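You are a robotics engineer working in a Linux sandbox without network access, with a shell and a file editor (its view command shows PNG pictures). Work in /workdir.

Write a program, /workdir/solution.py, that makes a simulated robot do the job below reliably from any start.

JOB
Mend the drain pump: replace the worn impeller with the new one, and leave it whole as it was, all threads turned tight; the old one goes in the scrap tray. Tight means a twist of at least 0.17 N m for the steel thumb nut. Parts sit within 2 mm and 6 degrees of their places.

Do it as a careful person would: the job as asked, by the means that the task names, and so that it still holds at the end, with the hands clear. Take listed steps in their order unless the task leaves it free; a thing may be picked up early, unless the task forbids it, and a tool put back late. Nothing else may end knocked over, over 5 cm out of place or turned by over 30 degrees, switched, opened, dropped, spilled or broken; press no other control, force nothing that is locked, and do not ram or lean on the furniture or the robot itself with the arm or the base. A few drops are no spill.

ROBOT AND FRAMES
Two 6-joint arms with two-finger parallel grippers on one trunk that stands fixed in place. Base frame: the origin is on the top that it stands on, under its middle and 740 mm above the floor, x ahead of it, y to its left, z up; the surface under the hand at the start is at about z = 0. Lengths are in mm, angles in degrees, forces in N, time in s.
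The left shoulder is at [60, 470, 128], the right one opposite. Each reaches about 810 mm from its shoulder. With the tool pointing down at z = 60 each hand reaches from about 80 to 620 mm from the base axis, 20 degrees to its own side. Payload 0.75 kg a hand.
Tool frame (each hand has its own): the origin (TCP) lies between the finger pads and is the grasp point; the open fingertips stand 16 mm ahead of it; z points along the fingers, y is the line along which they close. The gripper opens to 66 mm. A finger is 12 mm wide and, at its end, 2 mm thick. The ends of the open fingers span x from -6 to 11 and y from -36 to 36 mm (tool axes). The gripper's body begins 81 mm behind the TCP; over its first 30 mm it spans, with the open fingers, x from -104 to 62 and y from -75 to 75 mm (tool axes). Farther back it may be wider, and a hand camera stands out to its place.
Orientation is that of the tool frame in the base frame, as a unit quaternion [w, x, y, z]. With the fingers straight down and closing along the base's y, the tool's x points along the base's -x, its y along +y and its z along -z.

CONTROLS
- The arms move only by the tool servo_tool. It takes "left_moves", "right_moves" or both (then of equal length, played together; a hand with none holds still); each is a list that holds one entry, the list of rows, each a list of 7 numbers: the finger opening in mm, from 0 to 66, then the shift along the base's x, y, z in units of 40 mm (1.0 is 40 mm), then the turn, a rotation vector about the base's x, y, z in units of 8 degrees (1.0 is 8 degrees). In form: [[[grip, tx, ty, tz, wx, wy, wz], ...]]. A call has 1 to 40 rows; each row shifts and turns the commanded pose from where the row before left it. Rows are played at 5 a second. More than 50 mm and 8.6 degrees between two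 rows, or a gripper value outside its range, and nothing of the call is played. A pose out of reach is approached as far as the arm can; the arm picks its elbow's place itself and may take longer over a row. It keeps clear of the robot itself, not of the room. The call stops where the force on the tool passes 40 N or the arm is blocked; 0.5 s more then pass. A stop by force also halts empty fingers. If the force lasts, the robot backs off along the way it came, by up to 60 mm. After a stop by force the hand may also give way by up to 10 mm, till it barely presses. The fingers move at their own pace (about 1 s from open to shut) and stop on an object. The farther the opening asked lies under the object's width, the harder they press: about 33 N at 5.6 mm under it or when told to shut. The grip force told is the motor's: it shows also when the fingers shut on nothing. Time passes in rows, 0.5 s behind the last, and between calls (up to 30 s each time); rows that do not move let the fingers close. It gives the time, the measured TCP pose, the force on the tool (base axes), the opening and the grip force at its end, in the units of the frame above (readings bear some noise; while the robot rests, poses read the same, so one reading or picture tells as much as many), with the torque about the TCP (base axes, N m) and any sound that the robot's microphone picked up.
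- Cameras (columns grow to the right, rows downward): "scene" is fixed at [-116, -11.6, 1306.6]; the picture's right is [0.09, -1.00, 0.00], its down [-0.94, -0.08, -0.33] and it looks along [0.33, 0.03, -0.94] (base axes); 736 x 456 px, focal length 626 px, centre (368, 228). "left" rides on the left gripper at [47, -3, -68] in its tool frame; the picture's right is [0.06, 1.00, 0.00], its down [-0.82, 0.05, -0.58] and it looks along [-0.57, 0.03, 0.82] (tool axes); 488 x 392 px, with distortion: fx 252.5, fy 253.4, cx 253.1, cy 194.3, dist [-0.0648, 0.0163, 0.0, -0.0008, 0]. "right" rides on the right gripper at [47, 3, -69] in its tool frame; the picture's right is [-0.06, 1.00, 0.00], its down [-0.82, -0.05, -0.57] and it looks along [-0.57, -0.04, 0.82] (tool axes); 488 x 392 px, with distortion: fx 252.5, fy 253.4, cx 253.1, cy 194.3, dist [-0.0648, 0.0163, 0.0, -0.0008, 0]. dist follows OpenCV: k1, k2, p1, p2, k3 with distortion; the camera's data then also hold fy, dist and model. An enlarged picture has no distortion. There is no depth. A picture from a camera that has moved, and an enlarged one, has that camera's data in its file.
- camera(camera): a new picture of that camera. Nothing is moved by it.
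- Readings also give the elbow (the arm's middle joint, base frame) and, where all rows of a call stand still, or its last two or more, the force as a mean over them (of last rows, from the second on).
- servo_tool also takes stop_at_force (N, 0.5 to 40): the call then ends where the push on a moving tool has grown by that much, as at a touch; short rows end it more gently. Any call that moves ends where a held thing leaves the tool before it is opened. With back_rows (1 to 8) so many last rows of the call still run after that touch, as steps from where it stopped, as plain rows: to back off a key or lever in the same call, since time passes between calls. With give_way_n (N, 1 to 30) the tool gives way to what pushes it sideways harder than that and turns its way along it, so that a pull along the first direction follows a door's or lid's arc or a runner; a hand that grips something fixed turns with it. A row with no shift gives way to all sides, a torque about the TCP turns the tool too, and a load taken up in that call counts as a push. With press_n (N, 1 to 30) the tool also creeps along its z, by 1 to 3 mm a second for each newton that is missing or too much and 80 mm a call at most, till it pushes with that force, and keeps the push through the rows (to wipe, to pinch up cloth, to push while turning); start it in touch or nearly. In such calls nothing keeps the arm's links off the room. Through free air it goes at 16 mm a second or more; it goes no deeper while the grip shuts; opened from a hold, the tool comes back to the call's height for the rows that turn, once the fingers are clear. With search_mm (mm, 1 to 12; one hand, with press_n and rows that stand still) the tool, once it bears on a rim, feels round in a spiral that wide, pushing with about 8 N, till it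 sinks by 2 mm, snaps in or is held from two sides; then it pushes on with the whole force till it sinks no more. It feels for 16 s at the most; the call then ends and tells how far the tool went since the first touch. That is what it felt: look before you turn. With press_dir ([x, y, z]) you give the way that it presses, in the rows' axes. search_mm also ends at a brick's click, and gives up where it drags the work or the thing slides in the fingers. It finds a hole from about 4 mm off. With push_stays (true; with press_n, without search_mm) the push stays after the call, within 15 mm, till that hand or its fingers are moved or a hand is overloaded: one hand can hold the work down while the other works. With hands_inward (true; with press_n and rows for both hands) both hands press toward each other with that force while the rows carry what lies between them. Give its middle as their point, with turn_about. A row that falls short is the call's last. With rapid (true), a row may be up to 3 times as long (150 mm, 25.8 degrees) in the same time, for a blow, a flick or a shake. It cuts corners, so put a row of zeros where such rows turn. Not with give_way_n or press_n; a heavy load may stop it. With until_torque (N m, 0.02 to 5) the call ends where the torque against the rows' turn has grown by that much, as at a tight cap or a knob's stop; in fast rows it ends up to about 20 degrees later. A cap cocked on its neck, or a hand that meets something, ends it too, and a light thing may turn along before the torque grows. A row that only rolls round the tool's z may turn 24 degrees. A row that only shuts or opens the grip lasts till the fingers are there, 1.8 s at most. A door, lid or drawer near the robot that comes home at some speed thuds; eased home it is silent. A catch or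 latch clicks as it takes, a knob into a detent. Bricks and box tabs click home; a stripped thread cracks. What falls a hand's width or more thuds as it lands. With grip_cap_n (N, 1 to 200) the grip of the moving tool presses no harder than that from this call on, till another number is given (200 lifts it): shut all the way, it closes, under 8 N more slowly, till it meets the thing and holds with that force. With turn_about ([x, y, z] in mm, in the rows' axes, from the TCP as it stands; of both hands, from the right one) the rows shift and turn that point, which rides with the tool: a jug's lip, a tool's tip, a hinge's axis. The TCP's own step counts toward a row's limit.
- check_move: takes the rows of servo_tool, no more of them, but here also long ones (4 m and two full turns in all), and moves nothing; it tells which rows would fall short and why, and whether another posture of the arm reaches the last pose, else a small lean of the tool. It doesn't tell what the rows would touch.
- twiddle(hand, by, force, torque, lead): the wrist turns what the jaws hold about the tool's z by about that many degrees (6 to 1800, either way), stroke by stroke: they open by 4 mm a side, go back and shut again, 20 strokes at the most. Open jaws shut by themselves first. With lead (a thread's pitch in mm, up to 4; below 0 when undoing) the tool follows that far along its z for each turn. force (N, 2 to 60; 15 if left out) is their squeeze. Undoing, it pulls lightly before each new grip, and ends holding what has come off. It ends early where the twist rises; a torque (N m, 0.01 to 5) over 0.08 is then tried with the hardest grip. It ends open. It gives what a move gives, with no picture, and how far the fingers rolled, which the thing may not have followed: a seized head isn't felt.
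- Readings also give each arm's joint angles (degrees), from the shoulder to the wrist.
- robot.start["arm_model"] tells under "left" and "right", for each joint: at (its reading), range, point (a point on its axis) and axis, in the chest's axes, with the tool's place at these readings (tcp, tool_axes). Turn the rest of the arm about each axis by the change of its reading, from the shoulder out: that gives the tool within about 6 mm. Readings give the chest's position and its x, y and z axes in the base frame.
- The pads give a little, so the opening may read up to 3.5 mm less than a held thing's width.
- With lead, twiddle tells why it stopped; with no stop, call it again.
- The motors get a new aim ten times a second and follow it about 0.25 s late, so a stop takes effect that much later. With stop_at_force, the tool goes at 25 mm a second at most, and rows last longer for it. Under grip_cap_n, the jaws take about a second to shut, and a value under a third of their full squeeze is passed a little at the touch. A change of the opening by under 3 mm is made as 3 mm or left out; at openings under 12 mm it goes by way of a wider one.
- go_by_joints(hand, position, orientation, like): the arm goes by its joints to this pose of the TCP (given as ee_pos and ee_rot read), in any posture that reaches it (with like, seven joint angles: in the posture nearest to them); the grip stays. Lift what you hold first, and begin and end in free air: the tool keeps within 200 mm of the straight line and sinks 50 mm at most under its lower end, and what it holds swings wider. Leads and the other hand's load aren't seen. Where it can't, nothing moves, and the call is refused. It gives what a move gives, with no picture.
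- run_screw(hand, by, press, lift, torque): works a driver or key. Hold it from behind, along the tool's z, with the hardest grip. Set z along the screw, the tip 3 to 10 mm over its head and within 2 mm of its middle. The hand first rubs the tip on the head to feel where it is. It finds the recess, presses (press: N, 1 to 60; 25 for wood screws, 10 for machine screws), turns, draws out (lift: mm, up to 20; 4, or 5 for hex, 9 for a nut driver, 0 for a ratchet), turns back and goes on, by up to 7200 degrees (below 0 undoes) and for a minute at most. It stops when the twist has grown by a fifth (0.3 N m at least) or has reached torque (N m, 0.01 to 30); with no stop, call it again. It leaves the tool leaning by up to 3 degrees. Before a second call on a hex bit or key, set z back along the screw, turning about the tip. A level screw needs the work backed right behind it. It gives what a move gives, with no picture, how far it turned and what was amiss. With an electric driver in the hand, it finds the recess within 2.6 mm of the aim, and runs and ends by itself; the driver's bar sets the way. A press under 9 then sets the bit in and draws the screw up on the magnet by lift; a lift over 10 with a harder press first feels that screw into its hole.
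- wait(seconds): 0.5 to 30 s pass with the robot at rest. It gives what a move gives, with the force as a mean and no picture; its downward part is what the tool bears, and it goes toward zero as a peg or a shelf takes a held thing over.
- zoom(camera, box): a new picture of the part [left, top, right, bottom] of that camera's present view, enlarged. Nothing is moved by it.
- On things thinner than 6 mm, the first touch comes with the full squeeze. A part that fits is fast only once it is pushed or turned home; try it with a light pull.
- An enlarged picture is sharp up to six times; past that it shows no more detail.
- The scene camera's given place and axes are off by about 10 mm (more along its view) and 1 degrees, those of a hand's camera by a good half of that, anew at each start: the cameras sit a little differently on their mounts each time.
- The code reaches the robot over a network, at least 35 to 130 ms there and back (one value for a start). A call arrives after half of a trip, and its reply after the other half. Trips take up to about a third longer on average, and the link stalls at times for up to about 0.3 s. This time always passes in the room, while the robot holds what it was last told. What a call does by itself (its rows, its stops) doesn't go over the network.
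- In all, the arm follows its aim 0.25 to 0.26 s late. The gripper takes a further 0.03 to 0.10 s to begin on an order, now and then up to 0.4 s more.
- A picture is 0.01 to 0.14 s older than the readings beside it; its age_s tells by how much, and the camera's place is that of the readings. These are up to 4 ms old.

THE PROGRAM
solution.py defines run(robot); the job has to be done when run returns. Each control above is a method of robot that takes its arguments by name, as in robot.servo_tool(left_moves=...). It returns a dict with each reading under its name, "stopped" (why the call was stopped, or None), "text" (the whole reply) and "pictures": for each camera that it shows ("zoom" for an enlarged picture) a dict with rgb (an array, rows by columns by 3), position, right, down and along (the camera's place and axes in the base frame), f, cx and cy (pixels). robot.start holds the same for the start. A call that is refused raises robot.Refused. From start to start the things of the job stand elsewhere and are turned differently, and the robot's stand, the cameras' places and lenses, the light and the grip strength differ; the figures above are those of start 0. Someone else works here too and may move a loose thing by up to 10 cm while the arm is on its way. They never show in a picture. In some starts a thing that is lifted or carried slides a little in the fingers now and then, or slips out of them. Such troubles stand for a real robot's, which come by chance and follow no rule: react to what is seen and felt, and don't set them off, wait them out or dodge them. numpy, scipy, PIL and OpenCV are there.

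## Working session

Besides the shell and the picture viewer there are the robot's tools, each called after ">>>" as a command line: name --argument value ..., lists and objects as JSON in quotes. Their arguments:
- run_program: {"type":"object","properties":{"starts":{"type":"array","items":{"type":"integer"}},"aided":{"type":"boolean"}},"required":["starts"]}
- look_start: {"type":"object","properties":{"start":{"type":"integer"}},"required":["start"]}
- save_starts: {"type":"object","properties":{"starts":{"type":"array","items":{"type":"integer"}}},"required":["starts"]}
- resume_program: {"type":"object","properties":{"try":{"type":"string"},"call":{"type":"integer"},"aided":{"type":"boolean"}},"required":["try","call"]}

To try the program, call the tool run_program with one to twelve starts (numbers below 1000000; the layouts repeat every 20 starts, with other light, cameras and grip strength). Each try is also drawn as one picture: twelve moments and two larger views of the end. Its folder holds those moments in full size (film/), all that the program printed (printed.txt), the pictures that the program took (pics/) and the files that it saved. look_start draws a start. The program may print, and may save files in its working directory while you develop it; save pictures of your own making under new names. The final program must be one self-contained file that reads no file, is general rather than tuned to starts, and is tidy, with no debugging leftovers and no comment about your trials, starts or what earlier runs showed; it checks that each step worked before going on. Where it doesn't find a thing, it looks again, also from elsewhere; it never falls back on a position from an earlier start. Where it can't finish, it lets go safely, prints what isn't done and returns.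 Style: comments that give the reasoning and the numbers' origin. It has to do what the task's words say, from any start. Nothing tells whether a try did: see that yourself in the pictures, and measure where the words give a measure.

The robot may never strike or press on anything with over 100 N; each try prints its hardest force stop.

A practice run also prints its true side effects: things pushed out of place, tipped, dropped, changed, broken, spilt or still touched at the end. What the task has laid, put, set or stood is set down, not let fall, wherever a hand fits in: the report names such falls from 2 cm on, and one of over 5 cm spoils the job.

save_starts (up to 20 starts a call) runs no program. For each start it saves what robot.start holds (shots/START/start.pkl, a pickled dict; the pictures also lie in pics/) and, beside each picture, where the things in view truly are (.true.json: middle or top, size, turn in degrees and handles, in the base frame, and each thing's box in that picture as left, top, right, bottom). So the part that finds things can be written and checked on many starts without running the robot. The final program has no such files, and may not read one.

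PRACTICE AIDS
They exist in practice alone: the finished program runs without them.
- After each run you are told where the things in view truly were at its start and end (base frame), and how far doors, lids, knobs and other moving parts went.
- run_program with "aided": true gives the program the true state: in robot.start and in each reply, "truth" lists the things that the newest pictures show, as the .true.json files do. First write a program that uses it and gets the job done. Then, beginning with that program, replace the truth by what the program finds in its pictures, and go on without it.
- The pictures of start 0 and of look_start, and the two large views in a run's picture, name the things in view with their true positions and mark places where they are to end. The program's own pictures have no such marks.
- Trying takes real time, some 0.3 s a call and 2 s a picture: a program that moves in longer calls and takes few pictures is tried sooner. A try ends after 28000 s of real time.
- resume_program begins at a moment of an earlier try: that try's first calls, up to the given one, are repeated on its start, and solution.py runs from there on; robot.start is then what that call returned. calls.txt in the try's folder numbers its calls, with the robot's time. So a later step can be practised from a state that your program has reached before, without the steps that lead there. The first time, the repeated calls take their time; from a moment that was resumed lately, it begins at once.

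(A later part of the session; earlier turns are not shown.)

>>> resume_program --try "019_start8" --call 339 --aided true

```text
start 8: the program ran to its end; ended at 620 s after 103 calls; force stops 0; side effects: none; picture: runs/020_start8/film.png
truly, at the start (base frame, mm): pump motor middle [249.0, 21.0, 56.0], turned -123.0 degrees; new impeller middle [339.0, 292.0, 18.0], turned -80.0 degrees; lint strainer middle [246.0, 23.0, 95.0], turned -123.0 degrees; pump cover middle [246.0, 23.0, 113.0], turned -123.0 degrees; steel thumb nut middle [278.0, 73.0, 103.0], turned -123.0 degrees; steel thumb nut middle [214.0, -28.0, 103.0], turned -123.0 degrees; scrap tray top [308.0, -229.0, 4.0], turned -67.0 degrees; scrap tray middle [308.0, -229.0, 18.0], turned -67.0 degrees; pump leaflet middle [540.0, -78.0, 133.0], turned -100.0 degrees; pump parts tray middle [320.0, 349.0, 8.0], turned -80.0 degrees
truly, at the end (base frame, mm): pump motor middle [255.0, 14.0, 56.0], turned -125.0 degrees; new impeller middle [252.0, 16.0, 82.0], turned -28.0 degrees; lint strainer middle [146.0, 151.0, 13.0], turned -148.0 degrees; pump cover middle [392.0, 116.0, 24.0], turned -88.0 degrees; steel thumb nut middle [290.0, 165.0, 9.0], turned 103.0 degrees; steel thumb nut middle [230.0, 173.0, 9.0], turned 121.0 degrees; worn impeller middle [130.0, 70.0, 14.0], turned -157.0 degrees; scrap tray top [308.0, -229.0, 4.0], turned -67.0 degrees; scrap tray middle [308.0, -229.0, 18.0], turned -67.0 degrees; pump leaflet middle [540.0, -78.0, 133.0], turned -100.0 degrees; pump parts tray middle [320.0, 352.0, 8.0], turned -81.0 degrees
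 held 0.83 [ 1.57 -0.01 10.83] [ 0.04 -0.55  0.  ]
362 trim 6 [ 0.52 -0.4   0.6 ] [-0.8  -0.33  0.12]
363 lower 20.9 19.96 [1.0, -0.2, -0.1] True
[ 1.38  2.09 19.96]
[([247.0, 20.0, 99.0], -115.0, 1)] [([249.0, 21.0, 56.0], -122.0, 0)]
   pressed [ 0.5   1.7  16.98] [-1.2, 4.1, 9.0]
   pressed [-0.    0.41  2.42] [-3.5, 4.6, 10.9]
   pressed [-0.97  0.8   1.55] [-2.4, 8.7, 12.4]
368 held 0.79 [ 2.78  0.03 10.19] [-0.16  0.04  0.  ]
[([246.0, 22.0, 82.0], -45.0, 0)] [([249.0, 21.0, 56.0], -122.0, 0)]
379 pump 0.91 [ 0.15 -0.03  0.98] [ 0.03 -0.06  0.  ]
380 held 0.76 [2.88 0.01 9.42] [ 0.19  0.02 -0.  ]
385 trim 5 [-0.08 -0.15  1.27] [-0.33 -0.42 -0.33]
386 lower 20.23 18.0 [-3.0, 3.9, -1.6] True
387 lower 18.0 16.49 [-1.4, 2.8, -0.6] True
388 lower 16.49 16.19 [-1.4, 4.1, -0.6] True
[-0.01 -0.4  16.19]
[([246.0, 23.0, 96.0], -131.0, 2)] [([249.0, 21.0, 56.0], -122.0, 0)]
   pressed [ 0.2   0.94 15.18] [-3.5, 10.2, 12.3]
   pressed [0.06 0.09 1.99] [-6.0, 8.2, 13.2]
   pressed [-0.61  0.45  2.19] [-3.7, 12.1, 12.7]
393 held 0.74 [ 4.28  0.03 10.08] [ 0.3  0.2 -0. ]
[([246.0, 22.0, 82.0], -49.0, 0)] [([249.0, 21.0, 56.0], -122.0, 0)]
404 pump 0.91 [ 1.36 -2.07 -0.03] [-0.05 -0.02 -0.41]
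405 held 0.81 [4.22 0.04 9.5 ] [ 0.36 -0.58  0.  ]
407 trim 2 [ 0.03 -0.7   1.95] [-0.88 -0.19 -0.2 ]
408 lower 19.55 17.02 [1.0, 0.2, -2.0] True
409 lower 17.02 14.18 [0.1, 1.4, -1.8] True
410 lower 14.18 14.48 [-0.1, 2.6, -2.7] True
[ 1.42  1.57 14.48]
[([248.0, 20.0, 90.0], -144.0, 9)] [([250.0, 19.0, 56.0], -123.0, 0)]
   pressed [-0.57  0.47  9.5 ] [-3.1, 10.3, 7.1]
   pressed [ 2.09 -1.67  4.4 ] [-7.6, 10.7, 13.1]
   pressed [-2.31  1.51  2.34] [-3.8, 13.7, 14.8]
415 held 0.83 [ 6.86  0.02 10.22] [ 0.87  0.69 -0.  ]
[([248.0, 20.0, 82.0], -38.0, 0)] [([250.0, 18.0, 56.0], -123.0, 0)]
426 pump 0.93 [ 3.82 -2.27  0.15] [ 0.02  0.03 -2.09]
427 held 0.89 [6.82 0.09 9.67] [ 0.25 -1.99  0.  ]
430 trim 3 [0.58 0.16 2.29] [0.23 0.47 0.21]
431 lower 19.21 17.14 [-2.1, 4.0, -0.6] True
432 lower 17.14 16.51 [-1.9, 3.8, -1.3] True
[ 0.84  0.21 16.51]
[([251.0, 18.0, 97.0], -121.0, 1)] [([254.0, 17.0, 56.0], -125.0, 0)]
   pressed [-0.38  2.44 15.86] [-3.7, 14.3, 14.1]
   pressed [0.57 2.72 2.78] [-5.1, 11.6, 13.9]
   pressed [0.11 2.61 1.89] [-3.9, 15.3, 14.2]
437 held 0.8 [ 6.93  0.02 10.01] [ 0.95  0.75 -0.  ]
[([253.0, 16.0, 82.0], -29.0, 1)] [([255.0, 14.0, 56.0], -125.0, 0)]
442 pump 0.92 [ 1.18 -2.71 -0.28] [-0.09 -0.08 -1.12]
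[([252.0, 16.0, 82.0], -28.0, 0)]
CKPT impin 442
```

```bash
cd /workdir; head -42 runs/020_start8/printed.txt | cut -c1-170
```

```text
resume off 0.6403124237433107
342 loose new impeller 0.85 [347.97 283.46   6.17] [-0.03  0.46  2.17]
346 trim 3 [ 0.8  -1.29  2.07] [-0.82 -1.02  0.44]
347 loose new impeller 0.85 [348.05 283.93   7.46] [0.08 0.47 1.29]
350 trim 2 [-0.79  1.21 -0.26] [-0.28 -0.32  0.01]
353 held 0.86 [ 0.87  0.12 11.7 ] [ 0.03 -1.22  0.  ]
CKPT imp 354
355 pump 0.9 [ 0.12  0.17 -0.42] [-0.22 -0.08 -0.13]
356 held 0.83 [ 1.57 -0.01 10.83] [ 0.04 -0.55  0.  ]
362 trim 6 [ 0.52 -0.4   0.6 ] [-0.8  -0.33  0.12]
363 lower 20.9 19.96 [1.0, -0.2, -0.1] True
[ 1.38  2.09 19.96]
[([247.0, 20.0, 99.0], -115.0, 1)] [([249.0, 21.0, 56.0], -122.0, 0)]
   pressed [ 0.5   1.7  16.98] [-1.2, 4.1, 9.0]
   pressed [-0.    0.41  2.42] [-3.5, 4.6, 10.9]
   pressed [-0.97  0.8   1.55] [-2.4, 8.7, 12.4]
368 held 0.79 [ 2.78  0.03 10.19] [-0.16  0.04  0.  ]
[([246.0, 22.0, 82.0], -45.0, 0)] [([249.0, 21.0, 56.0], -122.0, 0)]
379 pump 0.91 [ 0.15 -0.03  0.98] [ 0.03 -0.06  0.  ]
380 held 0.76 [2.88 0.01 9.42] [ 0.19  0.02 -0.  ]
385 trim 5 [-0.08 -0.15  1.27] [-0.33 -0.42 -0.33]
386 lower 20.23 18.0 [-3.0, 3.9, -1.6] True
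387 lower 18.0 16.49 [-1.4, 2.8, -0.6] True
388 lower 16.49 16.19 [-1.4, 4.1, -0.6] True
[-0.01 -0.4  16.19]
[([246.0, 23.0, 96.0], -131.0, 2)] [([249.0, 21.0, 56.0], -122.0, 0)]
   pressed [ 0.2   0.94 15.18] [-3.5, 10.2, 12.3]
   pressed [0.06 0.09 1.99] [-6.0, 8.2, 13.2]
   pressed [-0.61  0.45  2.19] [-3.7, 12.1, 12.7]
393 held 0.74 [ 4.28  0.03 10.08] [ 0.3  0.2 -0. ]
[([246.0, 22.0, 82.0], -49.0, 0)] [([249.0, 21.0, 56.0], -122.0, 0)]
404 pump 0.91 [ 1.36 -2.07 -0.03] [-0.05 -0.02 -0.41]
405 held 0.81 [4.22 0.04 9.5 ] [ 0.36 -0.58  0.  ]
407 trim 2 [ 0.03 -0.7   1.95] [-0.88 -0.19 -0.2 ]
408 lower 19.55 17.02 [1.0, 0.2, -2.0] True
409 lower 17.02 14.18 [0.1, 1.4, -1.8] True
410 lower 14.18 14.48 [-0.1, 2.6, -2.7] True
[ 1.42  1.57 14.48]
[([248.0, 20.0, 90.0], -144.0, 9)] [([250.0, 19.0, 56.0], -123.0, 0)]
   pressed [-0.57  0.47  9.5 ] [-3.1, 10.3, 7.1]
   pressed [ 2.09 -1.67  4.4 ] [-7.6, 10.7, 13.1]
   pressed [-2.31  1.51  2.34] [-3.8, 13.7, 14.8]
```

```bash
cd /workdir && ls -la . src dev runs | head -120
```

```text
.:
total 5396
drwxr-xr-x 10 agent agent    4096 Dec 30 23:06 .
drwxr-xr-x 22 root  root     4096 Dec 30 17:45 ..
drwxr-xr-x  2 agent agent    4096 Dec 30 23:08 __pycache__
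-rwxr-xr-x  1 agent agent      95 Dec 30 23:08 b.sh
drwxr-xr-x  2 agent agent    4096 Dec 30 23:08 dev
-rw-r--r--  1 agent agent 1616426 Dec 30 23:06 m1.png
-rw-r--r--  1 agent agent 3805236 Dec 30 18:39 m2.png
drwxr-xr-x  3 agent agent    4096 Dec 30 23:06 old
drwxr-xr-x  2 agent agent    4096 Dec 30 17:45 pics
drwxr-xr-x 24 agent agent    4096 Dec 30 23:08 runs
drwxr-xr-x 22 agent agent    4096 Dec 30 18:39 shots
-rw-r--r--  1 agent agent   45160 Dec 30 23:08 solution.py
drwxr-xr-x  2 agent agent    4096 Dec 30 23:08 src
drwxr-xr-x  3 agent agent    4096 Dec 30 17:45 start0

dev:
total 276
drwxr-xr-x  2 agent agent   4096 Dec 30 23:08 .
drwxr-xr-x 10 agent agent   4096 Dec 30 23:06 ..
-rw-r--r--  1 agent agent   1402 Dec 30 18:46 Ts.pkl
-rw-r--r--  1 agent agent   1058 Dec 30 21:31 a3.py
-rw-r--r--  1 agent agent   1851 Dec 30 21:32 a4.py
-rw-r--r--  1 agent agent 119902 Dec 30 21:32 arm.pkl
-rw-r--r--  1 agent agent   2267 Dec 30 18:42 base.py
-rw-r--r--  1 agent agent   1063 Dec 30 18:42 e1.py
-rw-r--r--  1 agent agent   2264 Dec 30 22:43 e10.py
-rw-r--r--  1 agent agent    633 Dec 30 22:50 e11.py
-rw-r--r--  1 agent agent   1039 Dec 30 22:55 e12.py
-rw-r--r--  1 agent agent   1079 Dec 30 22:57 e13.py
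-rw-r--r--  1 agent agent    864 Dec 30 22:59 e14.py
-rw-r--r--  1 agent agent    897 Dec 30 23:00 e15.py
-rw-r--r--  1 agent agent   1160 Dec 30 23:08 e16.py
-rw-r--r--  1 agent agent   1232 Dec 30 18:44 e2.py
-rw-r--r--  1 agent agent   1876 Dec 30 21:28 e3.py
-rw-r--r--  1 agent agent   1305 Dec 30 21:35 e4.py
-rw-r--r--  1 agent agent   2747 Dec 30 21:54 e5.py
-rw-r--r--  1 agent agent   1218 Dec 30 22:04 e6.py
-rw-r--r--  1 agent agent   1181 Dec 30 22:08 e7.py
-rw-r--r--  1 agent agent   2066 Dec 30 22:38 e8.py
-rw-r--r--  1 agent agent    785 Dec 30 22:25 e9.py
-rw-r--r--  1 agent agent   2485 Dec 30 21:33 f1.py
-rw-r--r--  1 agent agent   2874 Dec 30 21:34 f2.py
-rw-r--r--  1 agent agent   1284 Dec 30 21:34 f3.py
-rw-r--r--  1 agent agent   1995 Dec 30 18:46 g1.py
-rw-r--r--  1 agent agent    503 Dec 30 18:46 g2.py
-rw-r--r--  1 agent agent   2101 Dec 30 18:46 geofit.py
-rw-r--r--  1 agent agent   3476 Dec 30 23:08 hook.py
-rw-r--r--  1 agent agent    752 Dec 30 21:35 kin.py
-rw-r--r--  1 agent agent   3903 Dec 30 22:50 lib.py
-rw-r--r--  1 agent agent   1403 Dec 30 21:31 models.py
-rw-r--r--  1 agent agent    594 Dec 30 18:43 mont.py
-rw-r--r--  1 agent agent    467 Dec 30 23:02 off.py
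-rw-r--r--  1 agent agent   1780 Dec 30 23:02 prof.py
-rw-r--r--  1 agent agent    804 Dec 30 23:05 prof2.py
-rw-r--r--  1 agent agent   1404 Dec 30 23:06 t1.py
-rw-r--r--  1 agent agent   6806 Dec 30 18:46 vis.py

runs:
total 96
drwxr-xr-x 24 agent agent 4096 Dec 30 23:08 .
drwxr-xr-x 10 agent agent 4096 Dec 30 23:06 ..
drwxr-xr-x  4 agent agent 4096 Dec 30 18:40 002_start14
drwxr-xr-x  4 agent agent 4096 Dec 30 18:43 003_start6
drwxr-xr-x  4 agent agent 4096 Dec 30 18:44 004_start8
drwxr-xr-x  4 agent agent 4096 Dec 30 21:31 005_start14
drwxr-xr-x  4 agent agent 4096 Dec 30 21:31 005_start5
drwxr-xr-x  4 agent agent 4096 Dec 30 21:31 005_start8
drwxr-xr-x  4 agent agent 4096 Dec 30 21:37 006_start14
drwxr-xr-x  4 agent agent 4096 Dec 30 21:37 006_start8
drwxr-xr-x  4 agent agent 4096 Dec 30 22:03 007_start8
drwxr-xr-x  4 agent agent 4096 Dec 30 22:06 008_start14
drwxr-xr-x  4 agent agent 4096 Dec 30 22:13 009_start8
drwxr-xr-x  4 agent agent 4096 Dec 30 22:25 010_start8
drwxr-xr-x  4 agent agent 4096 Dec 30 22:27 011_start8
drwxr-xr-x  4 agent agent 4096 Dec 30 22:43 012_start8
drwxr-xr-x  4 agent agent 4096 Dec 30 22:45 013_start14
drwxr-xr-x  4 agent agent 4096 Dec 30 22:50 014_start8
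drwxr-xr-x  4 agent agent 4096 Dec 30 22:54 015_start8
drwxr-xr-x  4 agent agent 4096 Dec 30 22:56 016_start8
drwxr-xr-x  4 agent agent 4096 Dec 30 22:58 017_start8
drwxr-xr-x  4 agent agent 4096 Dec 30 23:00 018_start8
drwxr-xr-x  4 agent agent 4096 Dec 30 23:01 019_start8
drwxr-xr-x  5 agent agent 4096 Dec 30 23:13 020_start8

src:
total 60
drwxr-xr-x  2 agent agent  4096 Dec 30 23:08 .
drwxr-xr-x 10 agent agent  4096 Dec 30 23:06 ..
-rw-r--r--  1 agent agent  1592 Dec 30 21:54 a_geom.py
-rw-r--r--  1 agent agent  5587 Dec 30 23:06 b_models.py
-rw-r--r--  1 agent agent  8578 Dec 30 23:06 c_vision.py
-rw-r--r--  1 agent agent 16033 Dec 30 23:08 d_hand.py
-rw-r--r--  1 agent agent  8734 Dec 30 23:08 e_job.py
```

```bash
cd /workdir && cat src/a_geom.py src/b_models.py src/c_vision.py
```

```text
import cv2
import numpy as np
from numpy.linalg import inv, norm
from scipy.optimize import least_squares
from scipy.spatial.transform import Rotation


# ---------------------------------------------------------------- geometry (mm, degrees)

UP = np.array([0.0, 0.0, 1.0])
DOWN = np.diag([-1.0, 1.0, -1.0])  # fingers down, closing along the base's y


def rot(vector):
    return Rotation.from_rotvec(np.array(vector, float), degrees=True).as_matrix()


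def rot_z(angle):
    return rot([0, 0, angle])


def rotvec(R):
    return Rotation.from_matrix(R).as_rotvec(degrees=True)


def pose(R=np.eye(3), t=(0, 0, 0)):
    T = np.eye(4)
    T[:3, :3], T[:3, 3] = R, t
    return T


def shift(x=0, y=0, z=0):
    return pose(t=(x, y, z))


def turn_at(R, point):
    """The motion that turns by R about a point."""
    return pose(R, point - R @ point)


def apply(T, points):
    return np.asarray(points, float) @ T[:3, :3].T + T[:3, 3]


def unit(v):
    return v / (norm(v, axis=-1, keepdims=True) + 1e-12)


def wrap(angle, period=360):
    return (angle + period / 2) % period - period / 2


def bearing(v):
    return np.degrees(np.arctan2(v[1], v[0]))


def heading(angle):
    return np.array([np.cos(np.radians(angle)), np.sin(np.radians(angle)), 0.0])


def swing(a, b):
    """The shortest rotation (a vector) that takes direction a to direction b."""
    axis = np.cross(a, b)
    return unit(axis) * np.degrees(np.arctan2(norm(axis), a @ b))


def tilt(T):
    return norm(swing(UP, T[:3, 2]))


def upright(T):
    return pose(rot(swing(T[:3, 2], UP)) @ T[:3, :3], T[:3, 3])


# ---------------------------------------------------------------- shapes of the parts

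def segment(a, b, step):
    n = int(norm(b - a) / step)
    return a + np.outer((np.arange(n) + 0.5) / max(n, 1), b - a), np.tile(unit(b - a), (n, 1))


class Cylinder:
    """An upright cylinder or tube. edges: which of top, bottom and sides show as edges."""

    def __init__(self, r, z0, z1, x=0, bore=0, edges="tbs"):
        self.r, self.z0, self.z1, self.bore, self.edges = r, z0, z1, bore, edges
        self.middle = np.array([x, 0, (z0 + z1) / 2])

    def moved(self, by):
        return Cylinder(self.r, self.z0 + by[2], self.z1 + by[2], self.middle[0] + by[0], self.bore, self.edges)

    def outline(self, eye, step):
        foot = self.middle * [1, 1, 0]
        for kind, r, z in (("t", self.r, self.z1), ("t", self.bore, self.z1),
                           ("b", self.r, self.z0), ("b", self.bore, self.z0)):
            if kind in self.edges and r:
                a = np.linspace(0, 2 * np.pi, max(8, int(2 * np.pi * r / step)), endpoint=False)
                yield (foot + np.c_[r * np.cos(a), r * np.sin(a), z + 0 * a],
                       np.c_[-np.sin(a), np.cos(a), 0 * a])
        distance = norm((eye - foot)[:2])
        if "s" in self.edges and distance > self.r:
            for side in (1, -1):
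                rim = foot + self.r * heading(bearing(eye - foot) + side * np.degrees(np.arccos(self.r / distance)))
                yield segment(rim + self.z0 * UP, rim + self.z1 * UP, step)

    def hides(self, points, eye, margin=0.25):
        d = eye - points + 1e-9
        a, b = (self.z0 + margin - points[:, 2]) / d[:, 2], (self.z1 - margin - points[:, 2]) / d[:, 2]
        enter, leave = np.maximum(np.minimum(a, b), 0), np.minimum(np.maximum(a, b), 1)
        o, d = (points - self.middle)[:, :2], d[:, :2]
        closest = np.clip(-(o * d).sum(1) / (d * d).sum(1), enter, leave)
        near, first, last = (norm(o + d * t[:, None], axis=1) for t in (closest, enter, leave))
        return (enter < leave) & (near < self.r - margin) & (np.maximum(first, last) > self.bore + margin)


class Box:
    """A box along the axes, with its edges rounded by r."""

    def __init__(self, x, y, z, r=0, edges="tbs"):
        self.lo, self.hi = np.array([x, y, z], float).T
        self.r, self.edges = r, edges
        self.middle = (self.lo + self.hi) / 2

    def moved(self, by):
        return Box(*np.array([self.lo + by, self.hi + by]).T, self.r, self.edges)

    def outline(self, eye, step):
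        lo, hi = self.lo + self.r, self.hi - self.r
        for axis in range(3):
            across = [i for i in range(3) if i != axis]
            for signs in ((-1, -1), (-1, 1), (1, -1), (1, 1)):
                if ("s" if axis == 2 else "t" if signs[1] > 0 else "b") not in self.edges:
                    continue
                side = np.zeros(3)
                side[across] = signs
                a, b = np.where(side > 0, hi, lo), np.where(side >= 0, hi, lo)
                out = np.zeros(3)
                if self.r:  # a rounded edge shows only where it is part of the silhouette
                    out = unit(np.cross(b - a, eye - a))
                    out *= self.r * np.sign(out @ side)
                    if (out * side < -1e-9).any():
                        continue
                yield segment(a + out, b + out, step)

    def hides(self, points, eye, margin=0.25):
        margin += 0.3 * self.r
        d = eye - points + 1e-9
        a, b = (self.lo + margin - points) / d, (self.hi - margin - points) / d
        return np.maximum(np.minimum(a, b).max(1), 0) < np.minimum(np.maximum(a, b).min(1), 1)


# The sizes of this pump, measured in pictures from several sides. Its frame lies on the table under the
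# shaft, with the two studs along x and the yellow coils toward -y.
STUD = 60
COILS = np.array([0, -41, 34])
MOTOR = [Cylinder(31.9, 68, 86.1, bore=25.9, edges="ts"), Cylinder(31.9, 64, 68, edges="b"),  # housing
         Cylinder(20, 46, 64, edges=""), Box((-9, 9), (28, 62), (64, 82), edges=""),  # neck, outlet
         Box((-79.7, 79.7), (-55, 55), (0, 5.5), edges="t"), Box((-33, 33), (-30, 30), (5.5, 46.8)),  # plate, stator
         Box((2, 31.8), (-50, -30.1), (10.4, 50.3), 4.7), Box((-31.8, -2), (-50, -30.1), (10.4, 50.3), 4.7),  # coils
         Box((-68.7, -29), (-8.75, 8.75), (72.5, 83), 1.5), Box((29, 68.7), (-8.75, 8.75), (72.5, 83), 1.5),  # arms
         Cylinder(3, 89, 110.3, -STUD, edges="ts"), Cylinder(3, 89, 110.3, STUD, edges="ts")]

# The loose parts, each from the middle of its foot.
IMPELLER = [Cylinder(8, 11.5, 26.8, edges="ts"), Cylinder(6.5, 26.8, 28.3, edges="t"),
            Cylinder(8, 3.4, 11.5, edges=""), Cylinder(23.2, 0, 3.4)]
STRAINER = [Cylinder(20, 7, 24, edges="ts"), Cylinder(18.5, 24, 25.5, edges="t"), Cylinder(30.1, 4.1, 7.1)]
COVER = [Cylinder(25, 6.1, 23.1), Cylinder(15, 23.1, 47.8, bore=11.85), Cylinder(31.1, 0.3, 5.8),
         Box((-70.8, -29), (-9.8, 9.8), (0, 6.2)), Box((29, 70.8), (-9.8, 9.8), (0, 6.2)),
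         Cylinder(3.6, 6, 6.3, -STUD, edges="t"), Cylinder(3.6, 6, 6.3, STUD, edges="t")]
NUT = [Cylinder(11.85, 6.7, 16.2, bore=3.3, edges="bs"), Cylinder(11, 16.2, 17.1, bore=3.45, edges="t"),
       Cylinder(11.85, 16.1, 16.2, edges="t")]

# The outline of a fingertip as the hand's camera sees it, in the tool's frame with y counted from the
# finger's inner face: along its near outer edge to the tip, across the tip, back along its far edge.
FINGERTIP = np.array([[11.2, 9.3, 0], [8.2, 1.6, 16], [8.2, 0, 16], [-2.3, 0, 16], [-9.2, 1.9, -4]])


# ---------------------------------------------------------------- pictures and edge fitting

class View:
    """A picture as an ideal pinhole camera would have taken it."""

    def __init__(self, picture):
        rgb = np.ascontiguousarray(picture["rgb"])
        self.f = picture["f"]
        self.centre = np.array([picture["cx"], picture["cy"]]) - 0.5  # pixel 0 spans 0 to 1
        if "dist" in picture:
            K = np.array([[self.f, 0, self.centre[0]], [0, self.f, self.centre[1]], [0, 0, 1]])
            real = K.copy()
            real[1, 1] = picture["fy"]
            rgb = cv2.undistort(rgb, real, np.array(picture["dist"], float), None, K)
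        self.rgb = rgb
        self.size = np.array(rgb.shape[1::-1])
        axes = np.array([picture["right"], picture["down"], picture["along"]]).T
        self.given = pose(Rotation.from_matrix(axes).as_matrix(), picture["position"])
        self.pose = self.given  # a hand replaces this by its calibrated pose
        self.blocked = np.zeros(rgb.shape[:2], np.uint8)  # pixels that the fingers cover
        # The square root evens out the contrast of edges in light and in shadow.
        self.image = cv2.GaussianBlur(16 * np.sqrt(rgb.astype(np.float32) + 4), (0, 0), 0.7)

    def pixel(self, seen):
        """Pixels of points given in the camera's frame."""
        return self.centre + self.f * seen[..., :2] / np.maximum(seen[..., 2:], 1e-3)

    def project(self, points):
        return self.pixel(apply(inv(self.pose), points))

    def ray(self, pixel):
        return self.pose[:3, :3] @ np.r_[(np.asarray(pixel) - self.centre) / self.f, 1]

    def on_plane(self, pixel, z):
        ray = self.ray(pixel)
        return self.pose[:3, 3] + ray * (z - self.pose[2, 3]) / min(ray[2], -1e-3)

    def shows(self, pixels):
        pixels = np.reshape(pixels, (-1, 2))
        inside = ((pixels > 3) & (pixels < self.size - 4)).all(-1)
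        col, row = np.clip(pixels, 0, self.size - 1).astype(int).T
        return inside & (self.blocked[row, col] == 0)

    def sample(self, pixels, image=None):
        pixels = pixels.astype(np.float32)
        return cv2.remap(self.image if image is None else image, pixels[..., 0], pixels[..., 1],
                         cv2.INTER_CUBIC, borderMode=cv2.BORDER_REPLICATE)

    def edges_across(self, pixels, normals, reach, count=3):
        """Offsets and strengths of the strongest edges along each normal."""
        s = np.arange(-reach - 1.5, reach + 1.75, 0.5)
        along = normals[:, ::-1] * [1, -1]
        line = pixels[:, None] + s[None, :, None] * normals[:, None]
        profile = sum(self.sample(line + k * along[:, None]) for k in (-1.5, 0, 1.5)) / 3
        slope = norm(profile[:, 2:] - profile[:, :-2], axis=2)
        a, b, c = slope[:, :-2], slope[:, 1:-1], slope[:, 2:]
        peaks = np.where((b > a) & (b >= c) & (b > 3), b, 0)  # below 3 it is the camera's grain
        offsets = s[2:-2] + 0.25 * (a - c) / np.minimum(a - 2 * b + c, -1e-6)
        best = np.argsort(-peaks, 1)[:, :count]
        return np.take_along_axis(offsets, best, 1), np.take_along_axis(peaks, best, 1)


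def visible(view, solids, T, others=(), spacing=4):
    """The edge points of a model at pose T that no solid hides, with their pixels and normals."""
    to_camera = inv(view.pose) @ T
    eye = inv(to_camera)[:3, 3]
    depth = norm(apply(to_camera, solids[0].middle))
    points, tangents = map(np.vstack, zip(*(e for s in solids for e in s.outline(eye, spacing * depth / view.f))))
    keep = apply(to_camera, points)[:, 2] > 20
    for body, place in [(solids, T), *others]:
        local, local_eye = apply(inv(place) @ T, points), apply(inv(place), view.pose[:3, 3])
        for solid in body:
            keep &= ~solid.hides(local, local_eye)
    points, tangents = points[keep], tangents[keep]
    pixels = view.pixel(apply(to_camera, points))
    along = unit(view.pixel(apply(to_camera, points + 0.01 * tangents)) - pixels)
    return points, pixels, along[:, ::-1] * [-1, 1]


def match(view, solids, T, others=(), spacing=4):
    """Those of the visible edge points that lie in the picture and not behind a finger."""
    points, pixels, normals = visible(view, solids, T, others, spacing)
    keep = view.shows(pixels)
    return points[keep], pixels[keep], normals[keep]


def search(view, solids, poses, radius, others=(), step=1.5, count=3):
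    """The likeliest poses of a model among these and all within radius of them on their level.

    A pose scores by how much stronger the picture's slope is across its edges than along them, so that
    print and clutter average out.
    """
    scale = view.f * step / norm(poses[0][:3, 3] - view.pose[:3, 3])  # pixels per step
    smooth = cv2.GaussianBlur(view.image, (0, 0), max(0.5, 0.5 * scale))
    dx, dy = (cv2.Sobel(smooth, cv2.CV_32F, 1 - k, k) * max(1, scale / 2) / 4 for k in (0, 1))
    tensor = np.dstack([(dx * dx).sum(2), (dx * dy).sum(2), (dy * dy).sum(2)])
    span = np.arange(-(radius // step), radius // step + 1) * step
    grid = np.array([(x, y, 0) for x in span for y in span if np.hypot(x, y) <= radius])
    found = []
    for T in poses:
        points, _, normals = visible(view, solids, T, others, 2 * max(scale, 1))
        if len(points) < 12:
            continue
        pick = slice(None, None, len(points) // 100 + 1)
        pixels = view.project(apply(T, points[pick]) + grid[:, None])
        shown = view.shows(pixels).reshape(len(grid), -1)
        col, row = np.moveaxis(np.clip(np.round(pixels), 0, view.size - 1).astype(int), 2, 0)
        xx, xy, yy = np.moveaxis(tensor[row, col], 2, 0)
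        nx, ny = normals[pick].T
        across = np.clip(xx * nx * nx + 2 * xy * nx * ny + yy * ny * ny, 0, xx + yy)
        across, along = np.sqrt(across), np.sqrt(xx + yy - across)
        score = (shown * (across - along) / (across + along + 8)).sum(1) / np.maximum(shown.sum(1), 0.7 * len(nx))
        for _ in range(count):
            best = np.argmax(score)
            found.append((score[best], shift(*grid[best]) @ T))
            score[norm(grid - grid[best], axis=1) < 4 * step] = -1
    return [T for _, T in sorted(found, key=lambda entry: -entry[0])[:count]]


def fit(view, solids, T, reaches=(12, 8, 5, 3, 2), others=(), slack=(20, 8), pivot=None):
    """Moves a model from pose T until its edges lie on the picture's.

    slack is how far (mm, degrees; a pair, or six values in the base's axes) the true pose may lie
    from T. Returns the pose and the share of the model's visible edges that were found.
    """
    pivot = solids[0].middle if pivot is None else np.asarray(pivot, float)
    stiffness = 1 / np.repeat(slack, 6 // len(slack)).astype(float) ** 2
    start, to_camera = T, inv(view.pose)
    for reach in reaches:
        points, pixels, normals = match(view, solids, T, others)
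        if len(points) < 12:
            return T, 0.0
        offsets, strength = view.edges_across(pixels, normals, reach)
        for k in range(6):
            width = max(0.6, 0.5 * reach * 0.8 ** k)
            world, centre = apply(T, points), apply(T, pivot)
            seen = apply(to_camera, world)
            miss = offsets - ((view.pixel(seen) - pixels) * normals).sum(1)[:, None]
            # Each point is drawn to its candidate edges by their strength and nearness.
            pull = strength / (strength + 8) * np.exp(-0.5 * (miss / width) ** 2)
            total = pull.sum(1)
            # Neighbouring points err alike, so about eight of them count as one measurement.
            weight = total / (total + 0.3) / (8 * width ** 2)
            grad = np.c_[normals, -(normals * seen[:, :2]).sum(1) / seen[:, 2]] * view.f / seen[:, 2:]
            grad = grad @ to_camera[:3, :3]
            J = np.c_[grad, np.radians(np.cross(world - centre, grad))]
            drift = np.r_[centre - apply(start, pivot), rotvec(T[:3, :3] @ start[:3, :3].T)]
            step = np.linalg.solve(J.T @ (J * weight[:, None]) + np.diag(stiffness),
                                   J.T @ (weight * (pull * miss).sum(1) / (total + 1e-9)) - stiffness * drift)
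            T = shift(*step[:3]) @ turn_at(rot(step[3:]), centre) @ T
    return T, float(((np.abs(miss) < 1.2) & (strength > 0)).any(1).mean())


def colour_masks(rgb):
    r, g, b = cv2.GaussianBlur(rgb.astype(np.float32), (0, 0), 1).transpose(2, 0, 1)
    return {"yellow": (np.minimum(r, g) - b > 0.45 * r + 4) & (g > 0.62 * r) & (g < 1.12 * r) & (r > 35),
            "red": (r > 1.8 * g + 8) & (r > 1.8 * b + 8),
            "blue": (b > 1.25 * r + 6) & (b > 1.06 * g)}
```

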